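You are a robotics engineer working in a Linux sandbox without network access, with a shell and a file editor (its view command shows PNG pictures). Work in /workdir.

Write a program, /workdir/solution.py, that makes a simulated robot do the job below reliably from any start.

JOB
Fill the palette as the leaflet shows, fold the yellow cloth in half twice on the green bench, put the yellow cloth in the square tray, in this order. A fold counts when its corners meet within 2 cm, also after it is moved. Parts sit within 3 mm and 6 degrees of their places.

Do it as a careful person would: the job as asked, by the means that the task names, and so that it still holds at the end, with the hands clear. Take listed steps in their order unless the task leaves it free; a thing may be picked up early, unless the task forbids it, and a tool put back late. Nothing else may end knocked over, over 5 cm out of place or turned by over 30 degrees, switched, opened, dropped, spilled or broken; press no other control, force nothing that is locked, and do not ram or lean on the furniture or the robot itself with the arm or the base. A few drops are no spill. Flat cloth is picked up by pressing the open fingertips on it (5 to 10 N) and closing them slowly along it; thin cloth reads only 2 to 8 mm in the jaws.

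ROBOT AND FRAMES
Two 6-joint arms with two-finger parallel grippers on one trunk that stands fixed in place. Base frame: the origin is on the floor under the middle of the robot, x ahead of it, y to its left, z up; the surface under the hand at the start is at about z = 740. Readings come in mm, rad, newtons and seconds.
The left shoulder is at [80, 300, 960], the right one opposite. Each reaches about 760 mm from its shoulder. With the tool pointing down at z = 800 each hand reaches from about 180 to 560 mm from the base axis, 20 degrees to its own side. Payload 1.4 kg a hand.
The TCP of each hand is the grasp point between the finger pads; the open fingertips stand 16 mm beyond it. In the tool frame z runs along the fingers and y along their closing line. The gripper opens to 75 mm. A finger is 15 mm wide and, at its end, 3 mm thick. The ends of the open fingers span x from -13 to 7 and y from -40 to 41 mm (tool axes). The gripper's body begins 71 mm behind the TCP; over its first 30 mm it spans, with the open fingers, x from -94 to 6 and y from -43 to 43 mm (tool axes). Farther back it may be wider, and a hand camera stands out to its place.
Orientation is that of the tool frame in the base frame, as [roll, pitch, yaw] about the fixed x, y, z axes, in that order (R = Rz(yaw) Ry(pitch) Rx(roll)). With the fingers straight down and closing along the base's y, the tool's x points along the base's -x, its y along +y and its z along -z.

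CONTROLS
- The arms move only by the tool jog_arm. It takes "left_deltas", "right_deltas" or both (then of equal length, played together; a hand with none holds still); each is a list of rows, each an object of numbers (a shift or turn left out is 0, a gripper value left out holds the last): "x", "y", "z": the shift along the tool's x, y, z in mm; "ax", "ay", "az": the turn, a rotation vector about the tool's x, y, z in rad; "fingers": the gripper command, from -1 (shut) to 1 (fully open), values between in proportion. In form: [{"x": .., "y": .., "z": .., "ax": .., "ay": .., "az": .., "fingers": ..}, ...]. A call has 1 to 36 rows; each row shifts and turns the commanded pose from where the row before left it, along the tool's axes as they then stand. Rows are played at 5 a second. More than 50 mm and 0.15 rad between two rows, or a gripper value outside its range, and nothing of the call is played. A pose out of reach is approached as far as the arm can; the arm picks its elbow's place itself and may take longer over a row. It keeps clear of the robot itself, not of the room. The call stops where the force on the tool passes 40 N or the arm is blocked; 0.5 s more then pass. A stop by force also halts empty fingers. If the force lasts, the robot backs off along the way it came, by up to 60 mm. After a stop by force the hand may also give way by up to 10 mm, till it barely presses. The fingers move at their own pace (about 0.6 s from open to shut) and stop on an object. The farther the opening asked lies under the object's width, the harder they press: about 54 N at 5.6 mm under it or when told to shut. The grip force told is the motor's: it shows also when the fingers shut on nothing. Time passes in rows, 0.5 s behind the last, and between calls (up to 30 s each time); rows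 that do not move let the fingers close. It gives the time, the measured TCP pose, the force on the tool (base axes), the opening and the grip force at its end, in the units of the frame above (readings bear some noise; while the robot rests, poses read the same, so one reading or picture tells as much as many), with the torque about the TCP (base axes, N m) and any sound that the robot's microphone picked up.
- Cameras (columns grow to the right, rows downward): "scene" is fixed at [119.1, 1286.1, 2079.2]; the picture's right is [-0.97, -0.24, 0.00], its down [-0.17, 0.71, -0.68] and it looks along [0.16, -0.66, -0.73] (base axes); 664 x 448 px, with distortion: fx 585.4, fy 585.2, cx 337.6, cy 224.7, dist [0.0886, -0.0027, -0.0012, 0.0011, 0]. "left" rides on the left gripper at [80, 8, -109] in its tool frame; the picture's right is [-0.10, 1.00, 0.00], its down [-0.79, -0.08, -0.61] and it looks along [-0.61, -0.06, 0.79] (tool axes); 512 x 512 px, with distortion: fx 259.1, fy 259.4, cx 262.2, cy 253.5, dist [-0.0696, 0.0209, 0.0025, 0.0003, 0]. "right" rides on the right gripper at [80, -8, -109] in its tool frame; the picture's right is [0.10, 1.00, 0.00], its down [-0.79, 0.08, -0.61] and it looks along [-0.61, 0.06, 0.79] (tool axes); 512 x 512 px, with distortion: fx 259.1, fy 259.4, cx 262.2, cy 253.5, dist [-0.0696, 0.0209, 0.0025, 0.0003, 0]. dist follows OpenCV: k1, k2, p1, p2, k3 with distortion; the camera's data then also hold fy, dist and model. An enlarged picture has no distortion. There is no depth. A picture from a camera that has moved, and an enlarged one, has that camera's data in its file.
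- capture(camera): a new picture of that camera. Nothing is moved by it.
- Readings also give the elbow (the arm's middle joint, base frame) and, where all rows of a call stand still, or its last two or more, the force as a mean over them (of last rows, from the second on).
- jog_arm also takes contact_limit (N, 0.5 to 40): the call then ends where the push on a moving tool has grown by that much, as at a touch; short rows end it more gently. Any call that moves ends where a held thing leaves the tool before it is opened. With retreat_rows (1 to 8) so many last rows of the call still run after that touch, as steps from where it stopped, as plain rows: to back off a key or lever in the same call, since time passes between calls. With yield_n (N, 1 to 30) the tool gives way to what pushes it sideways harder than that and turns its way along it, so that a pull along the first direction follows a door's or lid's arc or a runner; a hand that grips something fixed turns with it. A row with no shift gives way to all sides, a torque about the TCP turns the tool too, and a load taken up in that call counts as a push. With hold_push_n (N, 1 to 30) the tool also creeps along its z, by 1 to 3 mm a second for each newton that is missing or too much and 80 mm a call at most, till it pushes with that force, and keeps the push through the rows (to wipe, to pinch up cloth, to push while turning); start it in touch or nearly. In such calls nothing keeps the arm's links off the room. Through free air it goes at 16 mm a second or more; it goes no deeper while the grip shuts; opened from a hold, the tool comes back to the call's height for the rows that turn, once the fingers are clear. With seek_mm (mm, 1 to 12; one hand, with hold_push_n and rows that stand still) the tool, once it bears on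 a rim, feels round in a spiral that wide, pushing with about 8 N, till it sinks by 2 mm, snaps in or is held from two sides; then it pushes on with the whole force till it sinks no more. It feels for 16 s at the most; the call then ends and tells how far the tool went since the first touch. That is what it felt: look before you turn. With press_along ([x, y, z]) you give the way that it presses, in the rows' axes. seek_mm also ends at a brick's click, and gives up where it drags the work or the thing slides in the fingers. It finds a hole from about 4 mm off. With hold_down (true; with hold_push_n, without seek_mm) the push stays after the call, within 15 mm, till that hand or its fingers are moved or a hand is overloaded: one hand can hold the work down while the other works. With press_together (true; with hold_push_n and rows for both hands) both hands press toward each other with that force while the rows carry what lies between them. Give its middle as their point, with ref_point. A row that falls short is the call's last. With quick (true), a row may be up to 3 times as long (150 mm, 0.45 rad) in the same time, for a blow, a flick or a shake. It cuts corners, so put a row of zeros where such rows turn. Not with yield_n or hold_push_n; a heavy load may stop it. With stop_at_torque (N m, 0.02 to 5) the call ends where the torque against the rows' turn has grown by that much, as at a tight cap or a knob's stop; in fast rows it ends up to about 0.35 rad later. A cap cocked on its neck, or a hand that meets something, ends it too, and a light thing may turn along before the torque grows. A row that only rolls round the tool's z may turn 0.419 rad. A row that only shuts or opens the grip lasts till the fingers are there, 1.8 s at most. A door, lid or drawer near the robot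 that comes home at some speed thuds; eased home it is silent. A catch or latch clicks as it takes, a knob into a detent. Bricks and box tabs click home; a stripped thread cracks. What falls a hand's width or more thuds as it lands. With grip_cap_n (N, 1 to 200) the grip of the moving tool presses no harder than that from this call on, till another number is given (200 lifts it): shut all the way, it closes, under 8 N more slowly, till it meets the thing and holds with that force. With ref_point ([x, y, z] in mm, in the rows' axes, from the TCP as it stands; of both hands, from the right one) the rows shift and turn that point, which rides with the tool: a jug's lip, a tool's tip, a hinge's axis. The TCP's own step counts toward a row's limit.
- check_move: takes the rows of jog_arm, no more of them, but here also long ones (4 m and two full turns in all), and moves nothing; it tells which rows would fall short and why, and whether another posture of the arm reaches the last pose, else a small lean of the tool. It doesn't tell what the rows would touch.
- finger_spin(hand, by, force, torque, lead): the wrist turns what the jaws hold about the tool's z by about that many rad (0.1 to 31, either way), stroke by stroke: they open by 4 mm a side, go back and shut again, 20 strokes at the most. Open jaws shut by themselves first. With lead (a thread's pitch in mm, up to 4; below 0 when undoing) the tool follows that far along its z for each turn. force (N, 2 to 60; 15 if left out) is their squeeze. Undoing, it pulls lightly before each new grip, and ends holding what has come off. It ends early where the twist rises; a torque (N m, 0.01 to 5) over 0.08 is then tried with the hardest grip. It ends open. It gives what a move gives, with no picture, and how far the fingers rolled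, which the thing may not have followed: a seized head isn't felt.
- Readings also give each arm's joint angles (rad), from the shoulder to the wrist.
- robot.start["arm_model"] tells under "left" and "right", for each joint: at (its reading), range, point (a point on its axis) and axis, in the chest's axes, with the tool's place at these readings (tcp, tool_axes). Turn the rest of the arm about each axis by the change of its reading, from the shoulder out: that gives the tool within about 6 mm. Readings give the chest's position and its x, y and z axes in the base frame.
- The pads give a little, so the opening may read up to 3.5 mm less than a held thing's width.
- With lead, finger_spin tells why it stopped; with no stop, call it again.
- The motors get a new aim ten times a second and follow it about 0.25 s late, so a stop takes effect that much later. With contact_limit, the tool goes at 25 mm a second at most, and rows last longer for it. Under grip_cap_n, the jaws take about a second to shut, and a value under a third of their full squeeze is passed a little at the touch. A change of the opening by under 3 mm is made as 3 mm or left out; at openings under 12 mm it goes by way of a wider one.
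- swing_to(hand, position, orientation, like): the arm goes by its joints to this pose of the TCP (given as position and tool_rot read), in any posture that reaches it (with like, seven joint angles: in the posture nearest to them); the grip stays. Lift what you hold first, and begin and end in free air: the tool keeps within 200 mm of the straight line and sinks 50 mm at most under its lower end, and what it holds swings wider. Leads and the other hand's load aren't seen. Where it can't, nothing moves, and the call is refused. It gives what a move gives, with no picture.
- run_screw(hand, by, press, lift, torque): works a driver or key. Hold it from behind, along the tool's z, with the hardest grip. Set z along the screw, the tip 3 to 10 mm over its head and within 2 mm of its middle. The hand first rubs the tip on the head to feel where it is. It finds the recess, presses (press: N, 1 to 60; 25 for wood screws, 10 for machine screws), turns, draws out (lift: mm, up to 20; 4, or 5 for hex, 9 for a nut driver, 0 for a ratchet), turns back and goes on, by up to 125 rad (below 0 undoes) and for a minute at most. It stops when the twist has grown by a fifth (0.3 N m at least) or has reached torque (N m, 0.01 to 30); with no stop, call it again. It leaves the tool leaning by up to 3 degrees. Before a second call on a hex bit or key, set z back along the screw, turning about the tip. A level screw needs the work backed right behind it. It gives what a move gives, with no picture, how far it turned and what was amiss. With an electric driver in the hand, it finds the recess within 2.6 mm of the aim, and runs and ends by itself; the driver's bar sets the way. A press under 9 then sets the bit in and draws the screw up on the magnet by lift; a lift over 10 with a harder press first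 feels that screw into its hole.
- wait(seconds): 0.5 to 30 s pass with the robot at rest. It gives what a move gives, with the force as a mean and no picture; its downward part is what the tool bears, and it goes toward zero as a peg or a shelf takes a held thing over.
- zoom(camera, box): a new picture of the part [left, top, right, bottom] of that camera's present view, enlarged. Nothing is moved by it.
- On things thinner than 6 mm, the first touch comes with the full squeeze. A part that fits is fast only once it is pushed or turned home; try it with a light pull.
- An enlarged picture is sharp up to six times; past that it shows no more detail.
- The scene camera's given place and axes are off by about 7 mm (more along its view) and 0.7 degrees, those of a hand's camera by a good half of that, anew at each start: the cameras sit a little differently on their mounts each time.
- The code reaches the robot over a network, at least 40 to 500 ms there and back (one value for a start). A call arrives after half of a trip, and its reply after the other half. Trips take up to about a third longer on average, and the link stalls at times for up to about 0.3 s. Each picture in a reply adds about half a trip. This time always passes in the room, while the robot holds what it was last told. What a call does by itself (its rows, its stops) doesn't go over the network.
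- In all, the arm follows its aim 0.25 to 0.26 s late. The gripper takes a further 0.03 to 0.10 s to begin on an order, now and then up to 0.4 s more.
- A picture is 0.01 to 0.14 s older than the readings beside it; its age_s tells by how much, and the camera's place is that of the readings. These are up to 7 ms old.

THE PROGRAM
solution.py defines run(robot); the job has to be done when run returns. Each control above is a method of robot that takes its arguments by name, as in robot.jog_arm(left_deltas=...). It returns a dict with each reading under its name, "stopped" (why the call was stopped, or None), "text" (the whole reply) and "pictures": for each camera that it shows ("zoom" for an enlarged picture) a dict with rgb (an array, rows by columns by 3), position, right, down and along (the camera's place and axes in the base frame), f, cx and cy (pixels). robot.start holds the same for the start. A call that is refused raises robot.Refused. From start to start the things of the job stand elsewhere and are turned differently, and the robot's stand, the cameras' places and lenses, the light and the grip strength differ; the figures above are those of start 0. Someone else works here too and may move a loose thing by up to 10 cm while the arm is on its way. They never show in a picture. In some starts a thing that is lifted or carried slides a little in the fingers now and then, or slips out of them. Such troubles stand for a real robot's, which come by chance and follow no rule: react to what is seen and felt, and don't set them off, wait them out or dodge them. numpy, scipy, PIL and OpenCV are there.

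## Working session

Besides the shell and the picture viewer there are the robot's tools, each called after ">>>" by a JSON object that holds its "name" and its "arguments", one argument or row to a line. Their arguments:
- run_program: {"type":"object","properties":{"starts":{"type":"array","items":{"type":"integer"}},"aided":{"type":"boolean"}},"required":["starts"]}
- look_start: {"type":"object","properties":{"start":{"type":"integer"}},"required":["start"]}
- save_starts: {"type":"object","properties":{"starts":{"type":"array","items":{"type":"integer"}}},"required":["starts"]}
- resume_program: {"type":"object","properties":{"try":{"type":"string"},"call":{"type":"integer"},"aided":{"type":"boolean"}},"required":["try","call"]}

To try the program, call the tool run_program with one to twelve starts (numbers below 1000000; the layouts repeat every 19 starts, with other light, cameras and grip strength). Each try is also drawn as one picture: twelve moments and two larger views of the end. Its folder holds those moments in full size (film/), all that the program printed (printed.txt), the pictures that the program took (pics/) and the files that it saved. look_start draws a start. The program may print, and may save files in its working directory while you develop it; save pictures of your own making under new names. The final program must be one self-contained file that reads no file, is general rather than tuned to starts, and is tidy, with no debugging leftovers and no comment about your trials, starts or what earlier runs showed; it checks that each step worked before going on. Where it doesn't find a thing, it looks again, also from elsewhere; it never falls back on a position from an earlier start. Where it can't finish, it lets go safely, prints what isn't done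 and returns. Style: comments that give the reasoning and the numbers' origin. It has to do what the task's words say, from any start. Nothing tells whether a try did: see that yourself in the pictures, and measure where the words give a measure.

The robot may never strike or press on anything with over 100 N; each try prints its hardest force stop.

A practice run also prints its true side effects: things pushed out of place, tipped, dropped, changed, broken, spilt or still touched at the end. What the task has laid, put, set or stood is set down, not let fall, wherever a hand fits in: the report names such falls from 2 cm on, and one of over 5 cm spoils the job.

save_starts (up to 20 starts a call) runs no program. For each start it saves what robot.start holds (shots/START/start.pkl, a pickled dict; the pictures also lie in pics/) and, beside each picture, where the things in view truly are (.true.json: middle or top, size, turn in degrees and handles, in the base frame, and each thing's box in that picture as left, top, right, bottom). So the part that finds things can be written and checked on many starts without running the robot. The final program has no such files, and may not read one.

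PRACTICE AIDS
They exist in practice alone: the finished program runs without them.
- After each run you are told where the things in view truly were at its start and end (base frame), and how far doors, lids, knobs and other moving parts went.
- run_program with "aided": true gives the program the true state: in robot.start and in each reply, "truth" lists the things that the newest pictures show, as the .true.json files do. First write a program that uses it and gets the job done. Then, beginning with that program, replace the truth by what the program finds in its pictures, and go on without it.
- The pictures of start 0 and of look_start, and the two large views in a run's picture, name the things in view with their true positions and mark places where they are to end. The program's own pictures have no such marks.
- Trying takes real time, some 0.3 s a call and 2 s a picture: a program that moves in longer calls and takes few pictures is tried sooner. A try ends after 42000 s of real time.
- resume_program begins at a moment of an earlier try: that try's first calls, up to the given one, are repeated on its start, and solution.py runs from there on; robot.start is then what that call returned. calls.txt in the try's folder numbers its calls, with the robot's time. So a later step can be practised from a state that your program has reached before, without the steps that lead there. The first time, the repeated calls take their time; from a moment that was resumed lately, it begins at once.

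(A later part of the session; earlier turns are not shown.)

>>> {"name": "run_program", "arguments": {
  "starts": [10,14,19,2,21,25,28,38,44,47,6,9],
  "aided": true
}}

```text
start 10: the program ran to its end; ended at 1304 s after 951 calls; force stops 0; side effects: quay cloth is still touched; picture: runs/060_start10/film.png
truly, at the start (base frame, mm): china palette middle [360.0, 318.0, 748.0], turned -90.0 degrees; yellow paint pan middle [613.0, 333.0, 753.0], turned -176.0 degrees; orange paint pan middle [447.0, 168.0, 749.0], turned -30.0 degrees; red paint pan middle [640.0, 296.0, 749.0], turned 178.0 degrees; purple paint pan middle [573.0, 380.0, 758.0], turned 86.0 degrees; blue paint pan middle [591.0, 165.0, 749.0], turned -60.0 degrees; green paint pan middle [516.0, 146.0, 749.0], turned 19.0 degrees; brown paint pan middle [479.0, 460.0, 755.0], turned 32.0 degrees; black paint pan middle [474.0, 332.0, 758.0], turned -102.0 degrees; yellow cloth middle [508.0, -8.0, 766.0], its own corners [[425.0, -3.0, 741.0], [488.0, -82.0, 741.0], [539.0, -84.0, 741.0], [587.0, 113.0, 741.0]], 24% lying open; green bench top [650.0, 250.0, 740.0], turned -90.0 degrees; square tray top [422.0, -273.0, 745.0], turned -86.0 degrees; square tray middle [422.0, -273.0, 755.0], turned -86.0 degrees
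truly, at the end (base frame, mm): china palette middle [365.0, 334.0, 748.0], turned -91.0 degrees; yellow paint pan middle [613.0, 333.0, 753.0], turned -176.0 degrees; orange paint pan middle [391.0, 391.0, 765.0], turned -91.0 degrees; red paint pan middle [640.0, 296.0, 749.0], turned 178.0 degrees; purple paint pan middle [573.0, 380.0, 758.0], turned 86.0 degrees; blue paint pan middle [396.0, 342.0, 764.0], turned -99.0 degrees; green paint pan middle [391.0, 302.0, 765.0], turned 89.0 degrees; brown paint pan middle [479.0, 460.0, 755.0], turned 32.0 degrees; black paint pan middle [474.0, 332.0, 758.0], turned -102.0 degrees; yellow cloth middle [344.0, 34.0, 994.0], its own corners [[345.0, -120.0, 954.0], [292.0, -40.0, 1014.0], [339.0, 171.0, 921.0], [357.0, 162.0, 937.0]], 17% lying open; green bench top [650.0, 250.0, 740.0], turned -90.0 degrees; square tray top [382.0, -290.0, 745.0], turned -90.0 degrees; square tray middle [382.0, -290.0, 755.0], turned -90.0 degrees; pan board middle [515.0, 330.0, 744.0], turned -90.0 degrees
EXC KeyboardInterrupt('watchdog time') [('main', 2777), ('advance', 2603), ('g', 2706), ('spread', 2259), ('hang', 2159), ('stretch', 2168), ('carry', 2144), ('move_both', 312), ('play', 302), ('send', 264), ('g', 2635)]

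start 14: the program ran to its end; ended at 1191 s after 786 calls; force stops 0; side effects: quay tray was pushed out of place; quay cloth is still touched; picture: runs/060_start14/film.png
truly, at the start (base frame, mm): china palette middle [305.0, 358.0, 748.0], turned -90.0 degrees; yellow paint pan middle [477.0, 335.0, 758.0], turned -20.0 degrees; orange paint pan middle [409.0, 321.0, 758.0], turned -132.0 degrees; red paint pan middle [595.0, 449.0, 749.0], turned -150.0 degrees; purple paint pan middle [403.0, 521.0, 758.0], turned -8.0 degrees; blue paint pan middle [503.0, 401.0, 758.0], turned 39.0 degrees; green paint pan middle [436.0, 452.0, 758.0], turned -143.0 degrees; brown paint pan middle [500.0, 524.0, 758.0], turned -90.0 degrees; black paint pan middle [434.0, 251.0, 749.0], turned -42.0 degrees; yellow cloth middle [472.0, 133.0, 760.0], its own corners [[409.0, 143.0, 741.0], [489.0, 73.0, 741.0], [540.0, 74.0, 741.0], [497.0, 280.0, 742.0]], 28% lying open; green bench top [600.0, 350.0, 740.0], turned -90.0 degrees; square tray top [352.0, -205.0, 745.0], turned -82.0 degrees; pan board middle [465.0, 430.0, 744.0], turned -90.0 degrees; square tray middle [352.0, -205.0, 755.0], turned -82.0 degrees
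truly, at the end (base frame, mm): china palette middle [305.0, 358.0, 748.0], turned -90.0 degrees; yellow paint pan middle [477.0, 335.0, 758.0], turned -20.0 degrees; orange paint pan middle [409.0, 321.0, 758.0], turned -132.0 degrees; red paint pan middle [595.0, 449.0, 749.0], turned -150.0 degrees; purple paint pan middle [403.0, 521.0, 758.0], turned -8.0 degrees; blue paint pan middle [503.0, 401.0, 758.0], turned 39.0 degrees; green paint pan middle [436.0, 452.0, 758.0], turned -143.0 degrees; brown paint pan middle [500.0, 524.0, 758.0], turned -90.0 degrees; black paint pan middle [434.0, 251.0, 749.0], turned -42.0 degrees; yellow cloth middle [412.0, 64.0, 753.0], its own corners [[334.0, -52.0, 744.0], [400.0, 145.0, 741.0], [352.0, 29.0, 751.0], [509.0, 87.0, 777.0]], 32% lying open; green bench top [600.0, 350.0, 740.0], turned -90.0 degrees; square tray top [379.0, -275.0, 745.0], turned -91.0 degrees; square tray middle [379.0, -275.0, 755.0], turned -91.0 degrees; pan board middle [465.0, 430.0, 744.0], turned -90.0 degrees; palette leaflet middle [797.0, 403.0, 873.0], turned -75.0 degrees
EXC KeyboardInterrupt('watchdog time') [('main', 2777), ('advance', 2603), ('g', 2706), ('spread', 2254), ('<genexpr>', 2254), ('take', 2105), ('catch', 2079), ('pinch', 962), ('settle', 327), ('move_both', 312), ('play', 302), ('send', 264), ('g', 2635)]

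start 19: the program ran to its end; ended at 1325 s after 785 calls; force stops 0; side effects: quay tray was pushed out of place; picture: runs/060_start19/film.png
truly, at the start (base frame, mm): china palette middle [254.0, 324.0, 748.0], turned -87.0 degrees; yellow paint pan middle [501.0, 333.0, 749.0], turned 176.0 degrees; orange paint pan middle [309.0, 170.0, 749.0], turned 100.0 degrees; red paint pan middle [450.0, 298.0, 758.0], turned 0.0 degrees; purple paint pan middle [443.0, 368.0, 758.0], turned 105.0 degrees; blue paint pan middle [463.0, 200.0, 755.0], turned -171.0 degrees; green paint pan middle [395.0, 299.0, 758.0], turned 86.0 degrees; brown paint pan middle [467.0, 443.0, 758.0], turned 19.0 degrees; black paint pan middle [366.0, 158.0, 749.0], turned -22.0 degrees; yellow cloth middle [393.0, 13.0, 759.0], its own corners [[321.0, 6.0, 741.0], [405.0, -57.0, 741.0], [456.0, -59.0, 741.0], [457.0, 156.0, 741.0]], 27% lying open; green bench top [550.0, 250.0, 740.0], turned -90.0 degrees; square tray top [305.0, -291.0, 745.0], turned -82.0 degrees; pan board middle [415.0, 330.0, 744.0], turned -90.0 degrees; square tray middle [305.0, -291.0, 755.0], turned -82.0 degrees
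truly, at the end (base frame, mm): china palette middle [258.0, 338.0, 748.0], turned -86.0 degrees; yellow paint pan middle [501.0, 333.0, 749.0], turned 176.0 degrees; orange paint pan middle [280.0, 397.0, 765.0], turned 90.0 degrees; red paint pan middle [450.0, 298.0, 758.0], turned 0.0 degrees; purple paint pan middle [443.0, 368.0, 758.0], turned 105.0 degrees; blue paint pan middle [278.0, 356.0, 765.0], turned -92.0 degrees; green paint pan middle [395.0, 299.0, 758.0], turned 86.0 degrees; brown paint pan middle [467.0, 443.0, 758.0], turned 19.0 degrees; black paint pan middle [282.0, 308.0, 765.0], turned 90.0 degrees; yellow cloth middle [371.0, 126.0, 746.0], its own corners [[294.0, 200.0, 741.0], [297.0, 187.0, 745.0], [295.0, 195.0, 743.0], [287.0, 173.0, 749.0]], 27% lying open; green bench top [550.0, 250.0, 740.0], turned -90.0 degrees; square tray top [377.0, -294.0, 745.0], turned -90.0 degrees; pan board middle [415.0, 330.0, 744.0], turned -90.0 degrees; square tray middle [377.0, -294.0, 755.0], turned -90.0 degrees; palette leaflet middle [728.0, 270.0, 873.0], turned -108.0 degrees
EXC KeyboardInterrupt('watchdog time') [('main', 2777), ('advance', 2586), ('<lambda>', 2773), ('gap_at', 2390), ('look', 2645), ('look', 338), ('rest', 253), ('wait', 244), ('g', 2635)]

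start 2: the program ran to its end; ended at 1293 s after 847 calls; force stops 0; side effects: quay tray was pushed out of place; quay cloth is still touched; picture: runs/060_start2/film.png
truly, at the start (base frame, mm): china palette middle [308.0, 375.0, 748.0], turned -95.0 degrees; yellow paint pan middle [577.0, 383.0, 749.0], turned 132.0 degrees; orange paint pan middle [397.0, 215.0, 749.0], turned -163.0 degrees; red paint pan middle [500.0, 348.0, 758.0], turned 0.0 degrees; purple paint pan middle [479.0, 419.0, 758.0], turned -91.0 degrees; blue paint pan middle [472.0, 226.0, 749.0], turned -121.0 degrees; green paint pan middle [441.0, 356.0, 758.0], turned 65.0 degrees; brown paint pan middle [548.0, 498.0, 754.0], turned 169.0 degrees; black paint pan middle [314.0, 205.0, 749.0], turned 27.0 degrees; yellow cloth middle [431.0, 45.0, 760.0], its own corners [[369.0, 46.0, 741.0], [443.0, -25.0, 741.0], [477.0, -25.0, 741.0], [461.0, 190.0, 741.0]], 28% lying open; green bench top [600.0, 300.0, 740.0], turned -90.0 degrees; square tray top [325.0, -214.0, 745.0], turned -85.0 degrees; square tray middle [325.0, -214.0, 755.0], turned -85.0 degrees; pan board middle [465.0, 380.0, 744.0], turned -90.0 degrees
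truly, at the end (base frame, mm): china palette middle [308.0, 375.0, 748.0], turned -95.0 degrees; yellow paint pan middle [577.0, 383.0, 749.0], turned 132.0 degrees; red paint pan middle [500.0, 348.0, 758.0], turned 0.0 degrees; purple paint pan middle [479.0, 419.0, 758.0], turned -91.0 degrees; green paint pan middle [441.0, 356.0, 758.0], turned 65.0 degrees; brown paint pan middle [548.0, 498.0, 754.0], turned 169.0 degrees; yellow cloth middle [527.0, 61.0, 749.0], its own corners [[403.0, 209.0, 746.0], [459.0, -57.0, 741.0], [599.0, -80.0, 741.0], [574.0, 155.0, 741.0]], 60% lying open; green bench top [600.0, 300.0, 740.0], turned -90.0 degrees; square tray top [374.0, -275.0, 745.0], turned -90.0 degrees; pan board middle [465.0, 380.0, 744.0], turned -90.0 degrees; square tray middle [374.0, -275.0, 755.0], turned -90.0 degrees; painted wood block middle [470.0, -300.0, 563.0], turned -90.0 degrees; palette leaflet middle [785.0, 270.0, 873.0], turned -69.0 degrees; press roller board middle [570.0, -230.0, 368.0], turned -90.0 degrees
EXC KeyboardInterrupt('watchdog time') [('main', 2777), ('advance', 2603), ('g', 2706), ('spread', 2254), ('take_edge', 2235), ('take_both', 2232), ('take', 2105), ('catch', 2084), ('play', 302), ('send', 264), ('g', 2635)]

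start 21: the program ran to its end; ended at 1363 s after 956 calls; force stops 0; side effects: quay tray was pushed out of place; quay cloth is still touched; picture: runs/060_start21/film.png
truly, at the start (base frame, mm): china palette middle [308.0, 375.0, 748.0], turned -95.0 degrees; yellow paint pan middle [577.0, 383.0, 749.0], turned 132.0 degrees; orange paint pan middle [397.0, 215.0, 749.0], turned -163.0 degrees; red paint pan middle [500.0, 348.0, 758.0], turned 0.0 degrees; purple paint pan middle [479.0, 419.0, 758.0], turned -91.0 degrees; blue paint pan middle [472.0, 226.0, 749.0], turned -121.0 degrees; green paint pan middle [441.0, 356.0, 758.0], turned 65.0 degrees; brown paint pan middle [548.0, 498.0, 754.0], turned 169.0 degrees; black paint pan middle [314.0, 205.0, 749.0], turned 27.0 degrees; yellow cloth middle [431.0, 45.0, 760.0], its own corners [[369.0, 46.0, 741.0], [443.0, -25.0, 741.0], [477.0, -25.0, 741.0], [461.0, 190.0, 741.0]], 28% lying open; green bench top [600.0, 300.0, 740.0], turned -90.0 degrees; square tray top [325.0, -214.0, 745.0], turned -85.0 degrees; pan board middle [465.0, 380.0, 744.0], turned -90.0 degrees; square tray middle [325.0, -214.0, 755.0], turned -85.0 degrees
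truly, at the end (base frame, mm): china palette middle [308.0, 375.0, 748.0], turned -95.0 degrees; yellow paint pan middle [577.0, 383.0, 749.0], turned 132.0 degrees; orange paint pan middle [338.0, 433.0, 765.0], turned -90.0 degrees; red paint pan middle [500.0, 348.0, 758.0], turned 0.0 degrees; purple paint pan middle [479.0, 419.0, 758.0], turned -91.0 degrees; green paint pan middle [441.0, 356.0, 758.0], turned 65.0 degrees; brown paint pan middle [548.0, 498.0, 754.0], turned 169.0 degrees; yellow cloth middle [391.0, -257.0, 759.0], its own corners [[315.0, -175.0, 746.0], [318.0, -171.0, 747.0], [318.0, -175.0, 758.0], [400.0, -289.0, 801.0]], 26% lying open; green bench top [600.0, 300.0, 740.0], turned -90.0 degrees; square tray middle [390.0, -241.0, 755.0], turned -90.0 degrees; painted wood block middle [470.0, -300.0, 563.0], turned -90.0 degrees; star wheel middle [490.0, -300.0, 385.0], turned -45.0 degrees
EXC KeyboardInterrupt('watchdog time') [('main', 2777), ('advance', 2599), ('g', 2706), ('open_up', 2412), ('take_top', 2278), ('pinch', 962), ('settle', 327), ('move_both', 312), ('play', 302), ('send', 264), ('g', 2635)]

start 25: the program ran to its end; ended at 1327 s after 944 calls; force stops 0; side effects: quay tray was pushed out of place; quay cloth is still touched; picture: runs/060_start25/film.png
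truly, at the start (base frame, mm): china palette middle [308.0, 319.0, 748.0], turned -83.0 degrees; yellow paint pan middle [583.0, 380.0, 749.0], turned 164.0 degrees; orange paint pan middle [419.0, 216.0, 749.0], turned -5.0 degrees; red paint pan middle [509.0, 373.0, 758.0], turned 118.0 degrees; purple paint pan middle [517.0, 426.0, 758.0], turned -71.0 degrees; blue paint pan middle [560.0, 216.0, 749.0], turned -49.0 degrees; green paint pan middle [430.0, 411.0, 758.0], turned 0.0 degrees; brown paint pan middle [503.0, 499.0, 758.0], turned 125.0 degrees; black paint pan middle [433.0, 314.0, 758.0], turned 170.0 degrees; yellow cloth middle [404.0, 81.0, 760.0], its own corners [[336.0, 107.0, 741.0], [390.0, 15.0, 741.0], [444.0, -7.0, 741.0], [530.0, 174.0, 741.0]], 25% lying open; green bench top [600.0, 300.0, 740.0], turned -90.0 degrees; square tray top [339.0, -134.0, 745.0], turned -94.0 degrees; square tray middle [339.0, -134.0, 755.0], turned -94.0 degrees; pan board middle [465.0, 380.0, 744.0], turned -90.0 degrees
truly, at the end (base frame, mm): china palette middle [312.0, 339.0, 748.0], turned -84.0 degrees; yellow paint pan middle [583.0, 380.0, 749.0], turned 164.0 degrees; orange paint pan middle [331.0, 398.0, 765.0], turned 89.0 degrees; red paint pan middle [509.0, 373.0, 758.0], turned 118.0 degrees; purple paint pan middle [517.0, 426.0, 758.0], turned -71.0 degrees; blue paint pan middle [334.0, 354.0, 765.0], turned -89.0 degrees; green paint pan middle [430.0, 411.0, 758.0], turned 0.0 degrees; brown paint pan middle [503.0, 499.0, 758.0], turned 125.0 degrees; black paint pan middle [433.0, 314.0, 758.0], turned 170.0 degrees; yellow cloth middle [364.0, 118.0, 747.0], its own corners [[294.0, 176.0, 746.0], [294.0, 179.0,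 743.0], [293.0, 173.0, 766.0], [292.0, 177.0, 755.0]], 25% lying open; green bench top [600.0, 300.0, 740.0], turned -90.0 degrees; square tray top [387.0, -294.0, 745.0], turned -90.0 degrees; pan board middle [465.0, 380.0, 744.0], turned -90.0 degrees; square tray middle [387.0, -294.0, 755.0], turned -90.0 degrees
EXC KeyboardInterrupt('watchdog time') [('main', 2777), ('advance', 2599), ('g', 2706), ('open_up', 2409), ('move', 317), ('move_both', 312), ('play', 302), ('send', 264), ('g', 2635)]

start 28: the program ran to its end; ended at 1375 s after 853 calls; force stops 0; side effects: none; picture: runs/060_start28/film.png
truly, at the start (base frame, mm): china palette middle [354.0, 339.0, 748.0], turned -90.0 degrees; yellow paint pan middle [645.0, 393.0, 749.0], turned -19.0 degrees; orange paint pan middle [433.0, 200.0, 749.0], turned -57.0 degrees; red paint pan middle [541.0, 381.0, 758.0], turned -19.0 degrees; purple paint pan middle [480.0, 474.0, 758.0], turned -90.0 degrees; blue paint pan middle [550.0, 285.0, 758.0], turned -90.0 degrees; green paint pan middle [502.0, 204.0, 749.0], turned -137.0 degrees; brown paint pan middle [569.0, 480.0, 758.0], turned -53.0 degrees; black paint pan middle [480.0, 348.0, 758.0], turned -90.0 degrees; yellow cloth middle [432.0, 95.0, 759.0], its own corners [[364.0, 108.0, 741.0], [425.0, 18.0, 741.0], [474.0, 13.0, 741.0], [548.0, 186.0, 743.0]], 24% lying open; green bench top [650.0, 300.0, 740.0], turned -90.0 degrees; square tray top [395.0, -236.0, 745.0], turned -99.0 degrees; pan board middle [515.0, 380.0, 744.0], turned -90.0 degrees; square tray middle [395.0, -236.0, 755.0], turned -99.0 degrees
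truly, at the end (base frame, mm): china palette middle [354.0, 339.0, 748.0], turned -90.0 degrees; yellow paint pan middle [645.0, 393.0, 749.0], turned -19.0 degrees; orange paint pan middle [386.0, 399.0, 765.0], turned -90.0 degrees; red paint pan middle [541.0, 381.0, 758.0], turned -19.0 degrees; purple paint pan middle [480.0, 474.0, 758.0], turned -90.0 degrees; blue paint pan middle [554.0, 285.0, 758.0], turned -91.0 degrees; green paint pan middle [380.0, 354.0, 765.0], turned -90.0 degrees; brown paint pan middle [569.0, 480.0, 758.0], turned -53.0 degrees; black paint pan middle [480.0, 348.0, 758.0], turned -90.0 degrees; yellow cloth middle [363.0, 23.0, 751.0], its own corners [[490.0, 41.0, 749.0], [471.0, 20.0, 741.0], [309.0, -122.0, 743.0], [331.0, -16.0, 763.0]], 36% lying open; green bench top [650.0, 300.0, 740.0], turned -90.0 degrees; square tray top [386.0, -283.0, 745.0], turned -90.0 degrees; square tray middle [386.0, -283.0, 755.0], turned -90.0 degrees; pan board middle [515.0, 380.0, 744.0], turned -90.0 degrees
EXC KeyboardInterrupt('watchdog time') [('main', 2777), ('advance', 2572), ('see_cloth', 1817), ('look', 2645), ('look', 338), ('rest', 253), ('wait', 244), ('g', 2635)]

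start 38: the program ran to its end; ended at 1305 s after 938 calls; force stops 0; side effects: quay tray was pushed out of place; quay cloth is still touched; picture: runs/060_start38/film.png
truly, at the start (base frame, mm): china palette middle [254.0, 324.0, 748.0], turned -87.0 degrees; yellow paint pan middle [501.0, 333.0, 749.0], turned 176.0 degrees; orange paint pan middle [309.0, 170.0, 749.0], turned 100.0 degrees; red paint pan middle [450.0, 298.0, 758.0], turned 0.0 degrees; purple paint pan middle [443.0, 368.0, 758.0], turned 105.0 degrees; blue paint pan middle [463.0, 200.0, 755.0], turned -171.0 degrees; green paint pan middle [395.0, 299.0, 758.0], turned 86.0 degrees; brown paint pan middle [467.0, 443.0, 758.0], turned 19.0 degrees; black paint pan middle [366.0, 158.0, 749.0], turned -22.0 degrees; yellow cloth middle [393.0, 13.0, 759.0], its own corners [[321.0, 6.0, 741.0], [405.0, -57.0, 741.0], [456.0, -59.0, 741.0], [457.0, 156.0, 741.0]], 27% lying open; green bench top [550.0, 250.0, 740.0], turned -90.0 degrees; square tray top [305.0, -291.0, 745.0], turned -82.0 degrees; pan board middle [415.0, 330.0, 744.0], turned -90.0 degrees; square tray middle [305.0, -291.0, 755.0], turned -82.0 degrees
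truly, at the end (base frame, mm): china palette middle [257.0, 337.0, 748.0], turned -87.0 degrees; yellow paint pan middle [501.0, 333.0, 749.0], turned 176.0 degrees; orange paint pan middle [280.0, 397.0, 765.0], turned 90.0 degrees; red paint pan middle [450.0, 298.0, 758.0], turned 0.0 degrees; purple paint pan middle [443.0, 368.0, 758.0], turned 105.0 degrees; blue paint pan middle [437.0, 215.0, 758.0], turned -164.0 degrees; green paint pan middle [395.0, 299.0, 758.0], turned 86.0 degrees; brown paint pan middle [467.0, 443.0, 758.0], turned 19.0 degrees; black paint pan middle [283.0, 308.0, 765.0], turned 89.0 degrees; yellow cloth middle [404.0, -313.0, 771.0], its own corners [[334.0, -208.0, 748.0], [335.0, -204.0, 746.0], [404.0, -332.0, 824.0], [416.0, -323.0, 820.0]], 27% lying open; green bench top [550.0, 250.0, 740.0], turned -90.0 degrees; square tray middle [394.0, -257.0, 755.0], turned -90.0 degrees
EXC KeyboardInterrupt('watchdog time') [('main', 2777), ('advance', 2599), ('g', 2706), ('open_up', 2412), ('take_top', 2278), ('pinch', 962), ('settle', 327), ('move_both', 312), ('play', 302), ('send', 264), ('g', 2635)]

start 44: the program ran to its end; ended at 1354 s after 1000 calls; force stops 0; side effects: quay tray was pushed out of place; quay cloth is still touched; picture: runs/060_start44/film.png
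truly, at the start (base frame, mm): china palette middle [308.0, 319.0, 748.0], turned -83.0 degrees; yellow paint pan middle [583.0, 380.0, 749.0], turned 164.0 degrees; orange paint pan middle [419.0, 216.0, 749.0], turned -5.0 degrees; red paint pan middle [509.0, 373.0, 758.0], turned 118.0 degrees; purple paint pan middle [517.0, 426.0, 758.0], turned -71.0 degrees; blue paint pan middle [560.0, 216.0, 749.0], turned -49.0 degrees; green paint pan middle [430.0, 411.0, 758.0], turned 0.0 degrees; brown paint pan middle [503.0, 499.0, 758.0], turned 125.0 degrees; black paint pan middle [433.0, 314.0, 758.0], turned 170.0 degrees; yellow cloth middle [404.0, 81.0, 760.0], its own corners [[336.0, 107.0, 741.0], [390.0, 15.0, 741.0], [444.0, -7.0, 741.0], [530.0, 174.0, 741.0]], 25% lying open; green bench top [600.0, 300.0, 740.0], turned -90.0 degrees; square tray top [339.0, -134.0, 745.0], turned -94.0 degrees; square tray middle [339.0, -134.0, 755.0], turned -94.0 degrees; pan board middle [465.0, 380.0, 744.0], turned -90.0 degrees
truly, at the end (base frame, mm): china palette middle [312.0, 340.0, 748.0], turned -84.0 degrees; yellow paint pan middle [583.0, 380.0, 749.0], turned 164.0 degrees; orange paint pan middle [329.0, 399.0, 765.0], turned 88.0 degrees; red paint pan middle [509.0, 373.0, 758.0], turned 118.0 degrees; purple paint pan middle [517.0, 426.0, 758.0], turned -71.0 degrees; blue paint pan middle [332.0, 355.0, 765.0], turned -91.0 degrees; green paint pan middle [430.0, 411.0, 758.0], turned 0.0 degrees; brown paint pan middle [503.0, 499.0, 758.0], turned 125.0 degrees; black paint pan middle [433.0, 314.0, 758.0], turned 170.0 degrees; yellow cloth middle [346.0, 50.0, 755.0], its own corners [[318.0, 192.0, 743.0], [267.0, -30.0, 789.0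], [268.0, -41.0, 802.0], [290.0, 190.0, 741.0]], 38% lying open; green bench top [600.0, 300.0, 740.0], turned -90.0 degrees; square tray middle [389.0, -292.0, 755.0], turned -90.0 degrees; pan board middle [465.0, 380.0, 744.0], turned -90.0 degrees
EXC KeyboardInterrupt('watchdog time') [('main', 2777), ('advance', 2591), ('g', 2706), ('fold_again', 2519), ('go', 2512), ('move_both', 312), ('play', 302), ('send', 264), ('g', 2635)]

start 47: the program ran to its end; ended at 1254 s after 742 calls; force stops 0; side effects: quay cloth is still touched; picture: runs/060_start47/film.png
truly, at the start (base frame, mm): china palette middle [354.0, 339.0, 748.0], turned -90.0 degrees; yellow paint pan middle [645.0, 393.0, 749.0], turned -19.0 degrees; orange paint pan middle [433.0, 200.0, 749.0], turned -57.0 degrees; red paint pan middle [541.0, 381.0, 758.0], turned -19.0 degrees; purple paint pan middle [480.0, 474.0, 758.0], turned -90.0 degrees; blue paint pan middle [550.0, 285.0, 758.0], turned -90.0 degrees; green paint pan middle [502.0, 204.0, 749.0], turned -137.0 degrees; brown paint pan middle [569.0, 480.0, 758.0], turned -53.0 degrees; black paint pan middle [480.0, 348.0, 758.0], turned -90.0 degrees; yellow cloth middle [432.0, 95.0, 759.0], its own corners [[364.0, 108.0, 741.0], [425.0, 18.0, 741.0], [474.0, 13.0, 741.0], [548.0, 186.0, 743.0]], 24% lying open; green bench top [650.0, 300.0, 740.0], turned -90.0 degrees; square tray top [395.0, -236.0, 745.0], turned -99.0 degrees; pan board middle [515.0, 380.0, 744.0], turned -90.0 degrees; square tray middle [395.0, -236.0, 755.0], turned -99.0 degrees
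truly, at the end (base frame, mm): china palette middle [354.0, 339.0, 748.0], turned -90.0 degrees; yellow paint pan middle [645.0, 393.0, 749.0], turned -19.0 degrees; orange paint pan middle [380.0, 396.0, 765.0], turned -90.0 degrees; red paint pan middle [541.0, 381.0, 758.0], turned -19.0 degrees; purple paint pan middle [480.0, 474.0, 758.0], turned -90.0 degrees; blue paint pan middle [550.0, 285.0, 758.0], turned -90.0 degrees; green paint pan middle [380.0, 354.0, 765.0], turned -91.0 degrees; brown paint pan middle [569.0, 480.0, 758.0], turned -53.0 degrees; black paint pan middle [480.0, 348.0, 758.0], turned -90.0 degrees; yellow cloth middle [267.0, 11.0, 992.0], its own corners [[255.0, 191.0, 1069.0], [262.0, -78.0, 1017.0], [312.0, -108.0, 956.0], [269.0, 49.0, 798.0]], 15% lying open; green bench top [650.0, 300.0, 740.0], turned -90.0 degrees; square tray top [383.0, -281.0, 745.0], turned -90.0 degrees; square tray middle [383.0, -281.0, 755.0], turned -90.0 degrees
EXC KeyboardInterrupt('watchdog time') [('main', 2777), ('advance', 2603), ('g', 2706), ('spread', 2264), ('lay_out', 2184), ('swing', 2179), ('carry', 2144), ('move_both', 312), ('play', 302), ('send', 264), ('g', 2635)]

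start 6: the program ran to its end; ended at 1312 s after 843 calls; force stops 0; side effects: quay tray was pushed out of place; picture: runs/060_start6/film.png
truly, at the start (base frame, mm): china palette middle [308.0, 319.0, 748.0], turned -83.0 degrees; yellow paint pan middle [583.0, 380.0, 749.0], turned 164.0 degrees; orange paint pan middle [419.0, 216.0, 749.0], turned -5.0 degrees; red paint pan middle [509.0, 373.0, 758.0], turned 118.0 degrees; purple paint pan middle [517.0, 426.0, 758.0], turned -71.0 degrees; blue paint pan middle [560.0, 216.0, 749.0], turned -49.0 degrees; green paint pan middle [430.0, 411.0, 758.0], turned 0.0 degrees; brown paint pan middle [503.0, 499.0, 758.0], turned 125.0 degrees; black paint pan middle [433.0, 314.0, 758.0], turned 170.0 degrees; yellow cloth middle [404.0, 81.0, 760.0], its own corners [[336.0, 107.0, 741.0], [390.0, 15.0, 741.0], [444.0, -7.0, 741.0], [530.0, 174.0, 741.0]], 25% lying open; green bench top [600.0, 300.0, 740.0], turned -90.0 degrees; square tray top [339.0, -134.0, 745.0], turned -94.0 degrees; square tray middle [339.0, -134.0, 755.0], turned -94.0 degrees; pan board middle [465.0, 380.0, 744.0], turned -90.0 degrees
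truly, at the end (base frame, mm): china palette middle [312.0, 341.0, 748.0], turned -84.0 degrees; yellow paint pan middle [583.0, 380.0, 749.0], turned 164.0 degrees; orange paint pan middle [330.0, 401.0, 765.0], turned 89.0 degrees; red paint pan middle [509.0, 373.0, 758.0], turned 118.0 degrees; purple paint pan middle [517.0, 426.0, 758.0], turned -71.0 degrees; blue paint pan middle [333.0, 356.0, 765.0], turned -91.0 degrees; green paint pan middle [430.0, 411.0, 758.0], turned 0.0 degrees; brown paint pan middle [503.0, 499.0, 758.0], turned 125.0 degrees; black paint pan middle [433.0, 314.0, 758.0], turned 170.0 degrees; yellow cloth middle [448.0, 32.0, 742.0], its own corners [[599.0, 194.0, 746.0], [291.0, 173.0, 753.0], [301.0, -127.0, 751.0], [608.0, -115.0, 741.0]], 97% lying open; green bench top [600.0, 300.0, 740.0], turned -90.0 degrees; square tray middle [378.0, -292.0, 755.0], turned -90.0 degrees; pan board middle [465.0, 380.0, 744.0], turned -90.0 degrees
EXC KeyboardInterrupt('watchdog time') [('main', 2777), ('advance', 2603), ('g', 2706), ('spread', 2254), ('take_edge', 2235), ('take_both', 2232), ('take', 2105), ('catch', 2079), ('pinch', 963), ('play', 302), ('send', 264), ('g', 2635)]

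start 9: the program ran to its end; ended at 1317 s after 947 calls; force stops 0; side effects: quay cloth is still touched; picture: runs/060_start9/film.png
truly, at the start (base frame, mm): china palette middle [354.0, 339.0, 748.0], turned -90.0 degrees; yellow paint pan middle [645.0, 393.0, 749.0], turned -19.0 degrees; orange paint pan middle [433.0, 200.0, 749.0], turned -57.0 degrees; red paint pan middle [541.0, 381.0, 758.0], turned -19.0 degrees; purple paint pan middle [480.0, 474.0, 758.0], turned -90.0 degrees; blue paint pan middle [550.0, 285.0, 758.0], turned -90.0 degrees; green paint pan middle [502.0, 204.0, 749.0], turned -137.0 degrees; brown paint pan middle [569.0, 480.0, 758.0], turned -53.0 degrees; black paint pan middle [480.0, 348.0, 758.0], turned -90.0 degrees; yellow cloth middle [432.0, 95.0, 759.0], its own corners [[364.0, 108.0, 741.0], [425.0, 18.0, 741.0], [474.0, 13.0, 741.0], [548.0, 186.0, 743.0]], 24% lying open; green bench top [650.0, 300.0, 740.0], turned -90.0 degrees; square tray top [395.0, -236.0, 745.0], turned -99.0 degrees; pan board middle [515.0, 380.0, 744.0], turned -90.0 degrees; square tray middle [395.0, -236.0, 755.0], turned -99.0 degrees
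truly, at the end (base frame, mm): china palette middle [354.0, 339.0, 748.0], turned -90.0 degrees; yellow paint pan middle [645.0, 393.0, 749.0], turned -19.0 degrees; orange paint pan middle [379.0, 398.0, 765.0], turned -90.0 degrees; red paint pan middle [541.0, 381.0, 758.0], turned -19.0 degrees; purple paint pan middle [480.0, 474.0, 758.0], turned -90.0 degrees; blue paint pan middle [550.0, 285.0, 758.0], turned -90.0 degrees; green paint pan middle [378.0, 357.0, 765.0], turned -91.0 degrees; brown paint pan middle [569.0, 480.0, 758.0], turned -53.0 degrees; black paint pan middle [480.0, 348.0, 758.0], turned -90.0 degrees; yellow cloth middle [381.0, -261.0, 755.0], its own corners [[300.0, -191.0, 748.0], [323.0, -193.0, 755.0], [396.0, -313.0, 796.0], [301.0, -195.0, 746.0]], 25% lying open; green bench top [650.0, 300.0, 740.0], turned -90.0 degrees; square tray top [381.0, -251.0, 745.0], turned -89.0 degrees; square tray middle [381.0, -251.0, 755.0], turned -89.0 degrees
EXC KeyboardInterrupt('watchdog time') [('main', 2777), ('advance', 2599), ('g', 2706), ('open_up', 2412), ('take_top', 2278), ('pinch', 963), ('play', 302), ('send', 264), ('g', 2635)]
```

```bash
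cd /workdir; cp -r src src_060; for s in 10 14 19 2 21 25 28 38 44 47 6 9; do echo "== $s"; cat runs/060_start$s/story.txt; echo; done
```

```text
== 10
pans(t0,r0,tr0) pans(t62,r71,tr0) s s F1 ! ! s s F1 s s ! s s s F1 
 fold1 -18,14,9 | 24,7,0 ch[1/0|25] ch[18/17|25] F2 
 fold2 -20,12,7 | -12,-4,21 | -15,-8,30 = 34 
 iron2 -20,11,3 | -18,1,17 | -21,1,23 = 31 st[16/17|31] T 
 tray -7,-11,4 | -1,-21,19 | -7,-25,20 = 32 in[33/31|32] open s s | real 3003

== 14
pans(t0,r0,tr0) s s F1 
 fold1 47,0,-9 | 5,15,2 ch[34/38|47] open s F1 
 fold1 -3,3,3 | 20,4,2 ch[1/1|20] ch[35/38|20] open s s F1 s s s s s ! s | real 3002

== 19
pans(t0,r0,tr0) pans(t72,r81,tr0) s s F1 
 fold1 4,4,3 | -3,5,0 ch[6/5|6] ch[37/7|6] F2 
 fold2 4,3,1 | -1,4,12 | 3,-26,19 = 34 
 iron2 4,3,1 | -3,4,12 | -2,-14,16 = 23 st[20/18|23] open s s ! s s s s F1 
 fold1 6,-13,2 | 3,-12,3 ch[22/15|14] ch[1/1|14] F2 
 fold2 6,-15,2 | 21,-19,12 | 1,-29,15 = 32 
 iron2 3,-13,4 | 1,-5,2 | -7,-27,8 = 29 | real 3000

== 2
pans(t0,r0,tr0) s s F1 
 fold1 5,4,1 | 1,18,2 ch[7/7|18] ch[14/13|18] F2 
 fold2 1,1,1 | 7,-4,6 | 21,-4,16 = 26 
 iron2 1,1,2 | 7,-4,8 | 18,3,14 = 23 st[21/20|23] open s F1 
 fold1 2,-6,3 | 7,8,3 ch[8/7|11] ch[26/27|11] open s ! s s ! s ! s fetch s ! s s s ! s s | real 3012

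== 21
pans(t0,r0,tr0) s s F1 
 fold1 5,2,-1 | 0,8,-1 ch[5/6|8] ch[7/7|8] F2 
 fold2 3,3,1 | 4,3,7 | 9,-6,8 = 13 
 iron2 4,3,1 | 4,3,5 | 5,-4,7 = 9 st[13/9|9] T 
 tray 2,2,1 | 2,2,6 | -1,-8,7 = 12 in[12/29|12] 
 DONE true 12 real 1102
 open s F1 
 fold1 -8,-1,2 | -25,8,8 ch[7/9|27] ch[24/24|27] F2 
 fold2 -10,-5,0 | -13,12,0 | 22,9,20 = 40 
 iron2 -10,-4,0 | -19,9,0 | 28,43,7 = 60 st[41/53|60] open s F1 
 fold1 5,3,2 | -2,10,8 ch[6/5|12] ch[34/12|12] F2 
 fold2 2,5,1 | 3,-1,7 | 1,0,13 = 13 
 iron2 2,4,1 | 4,0,7 | 2,0,12 = 12 st[10/8|12] T 
 tray 2,6,1 | 4,5,8 | 7,2,12 = 14 in[11/10|14] 
 DONE true 14 real 2863
 open | real 3001

== 25
pans(t0,r0,tr0) pans(t53,r60,tr0) s s F1 
 fold1 2,-4,3 | 2,18,-1 ch[6/5|18] ch[12/15|18] F2 
 fold2 0,-3,2 | 4,-15,4 | 3,-13,5 = 16 
 iron2 1,-3,2 | 6,-14,3 | 3,-13,5 = 15 st[14/15|15] T 
 tray 1,0,3 | 13,-20,4 | 8,-27,4 = 28 in[26/28|28] open s s ! s s s ! s s F1 
 fold1 -1,-3,1 | -1,9,4 ch[6/5|9] ch[10/9|9] F2 
 fold2 -1,-3,1 | -4,-11,5 | -9,-18,5 = 20 
 iron2 0,-3,2 | -6,-5,9 | -11,-18,7 = 22 st[23/23|22] open | real 3001

== 28
pans(t0,r0,tr0) s s F1 
 fold1 3,5,2 | 4,5,2 ch[6/6|6] ch[7/25|6] F2 
 fold2 1,6,0 | 7,-13,5 | 8,-14,15 = 25 
 iron2 1,6,0 | 8,-12,4 | 9,-10,14 = 22 st[22/22|22] open s s ! s s F1 
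 fold1 6,1,17 | -9,8,-3 ch[18/16|18] ch[12/12|18] F2 
 fold2 4,5,10 | 3,-11,3 | 4,-14,5 = 19 
 iron2 3,5,10 | 3,-12,3 | 4,-14,5 = 19 st[15/14|19] T 
 tray 3,7,4 | 1,-8,3 | 3,-7,5 = 15 in[15/14|15] 
 DONE true 15 real 2558
 open s ! | real 3000

== 38
pans(t0,r0,tr0) pans(t55,r62,tr0) s s F1 
 fold1 -4,2,2 | 3,3,2 ch[1/1|4] ch[5/4|4] F2 
 fold2 -4,1,2 | -4,2,7 | -8,-9,9 = 15 
 iron2 -4,1,2 | -5,2,5 | -9,-8,6 = 13 st[12/11|13] T 
 tray -3,1,2 | -5,2,5 | -11,-8,5 = 14 in[15/12|14] 
 DONE true 14 real 1130
 open s ! s s F1 
 fold1 19,1,2 | 1,14,-1 ch[24/23|19] ch[20/22|19] F2 
 fold2 1,-5,2 | 1,-12,3 | -1,-3,14 = 14 
 iron2 2,-5,2 | 1,-10,2 | -1,-1,8 = 11 st[6/3|11] T 
 tray 1,-7,2 | 3,-4,2 | 0,-7,8 = 10 in[11/9|11] 
 DONE true 11 real 2745
 open | real 3002

== 44
pans(t0,r0,tr0) pans(t52,r59,tr0) s s F1 
 fold1 3,1,1 | 0,6,0 ch[3/1|6] ch[6/6|6] F2 
 fold2 3,2,1 | 6,6,6 | 10,0,8 = 12 
 iron2 2,2,1 | 4,6,5 | 4,-1,7 = 8 st[10/10|8] T 
 tray 1,0,2 | 1,1,7 | -8,-14,5 = 17 in[18/17|17] 
 DONE true 18 real 1047
 open s ! s ! s s s s s s s s F1 
 fold1 33,10,1 | 1,10,-2 ch[24/22|34] ch[11/9|34] F2 | real 3004

== 47
pans(t0,r0,tr0) s s F1 
 fold1 1,5,5 | 1,8,2 ch[4/1|8] ch[35/8|8] F2 
 fold2 -2,3,1 | 2,8,5 | 0,-5,10 = 14 
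 iron2 -2,3,1 | 1,8,6 | 0,-5,9 = 13 st[16/15|13] T 
 tray -2,-1,2 | -2,0,6 | -1,-13,9 = 15 in[17/12|15] 
 DONE true 16 real 1234
 open s s ! s ! s s s | real 3002

== 6
pans(t0,r0,tr0) pans(t61,r68,tr0) s s F1 
 fold1 3,0,2 | 1,10,10 ch[1/1|14] ch[23/12|14] F2 
 fold2 1,-1,2 | 11,11,0 | 8,-5,11 = 19 
 iron2 1,0,2 | 7,12,0 | 3,-7,14 = 23 st[23/21|23] open s s ! s ! s s F1 
 fold1 14,-11,-2 | -26,32,-5 ch[28/14|41] ch[39/39|41] open s s s | real 3001

== 9
pans(t0,r0,tr0) s s F1 
 fold1 3,-1,8 | 2,15,2 ch[8/5|15] ch[16/12|15] F2 
 fold2 3,3,8 | 4,-7,8 | 9,-9,22 = 25 
 iron2 3,3,5 | 4,-6,5 | 6,-7,15 = 17 st[15/13|17] T 
 tray 3,2,4 | 6,-8,3 | 7,-7,13 = 16 in[16/10|16] 
 DONE true 16 real 1108
 open s ! s F1 s s F1 
 fold1 5,7,3 | 28,2,-4 ch[9/9|28] ch[15/16|28] F2 
 fold2 5,8,2 | 30,-6,13 | 1,-4,10 = 33 
 iron2 4,8,1 | 29,-3,10 | 0,-3,8 = 30 st[14/13|30] T 
 tray 2,4,2 | 29,-4,11 | -1,-10,9 = 31 in[17/16|31] 
 DONE true 31 real 2714
 open | real 3001
```

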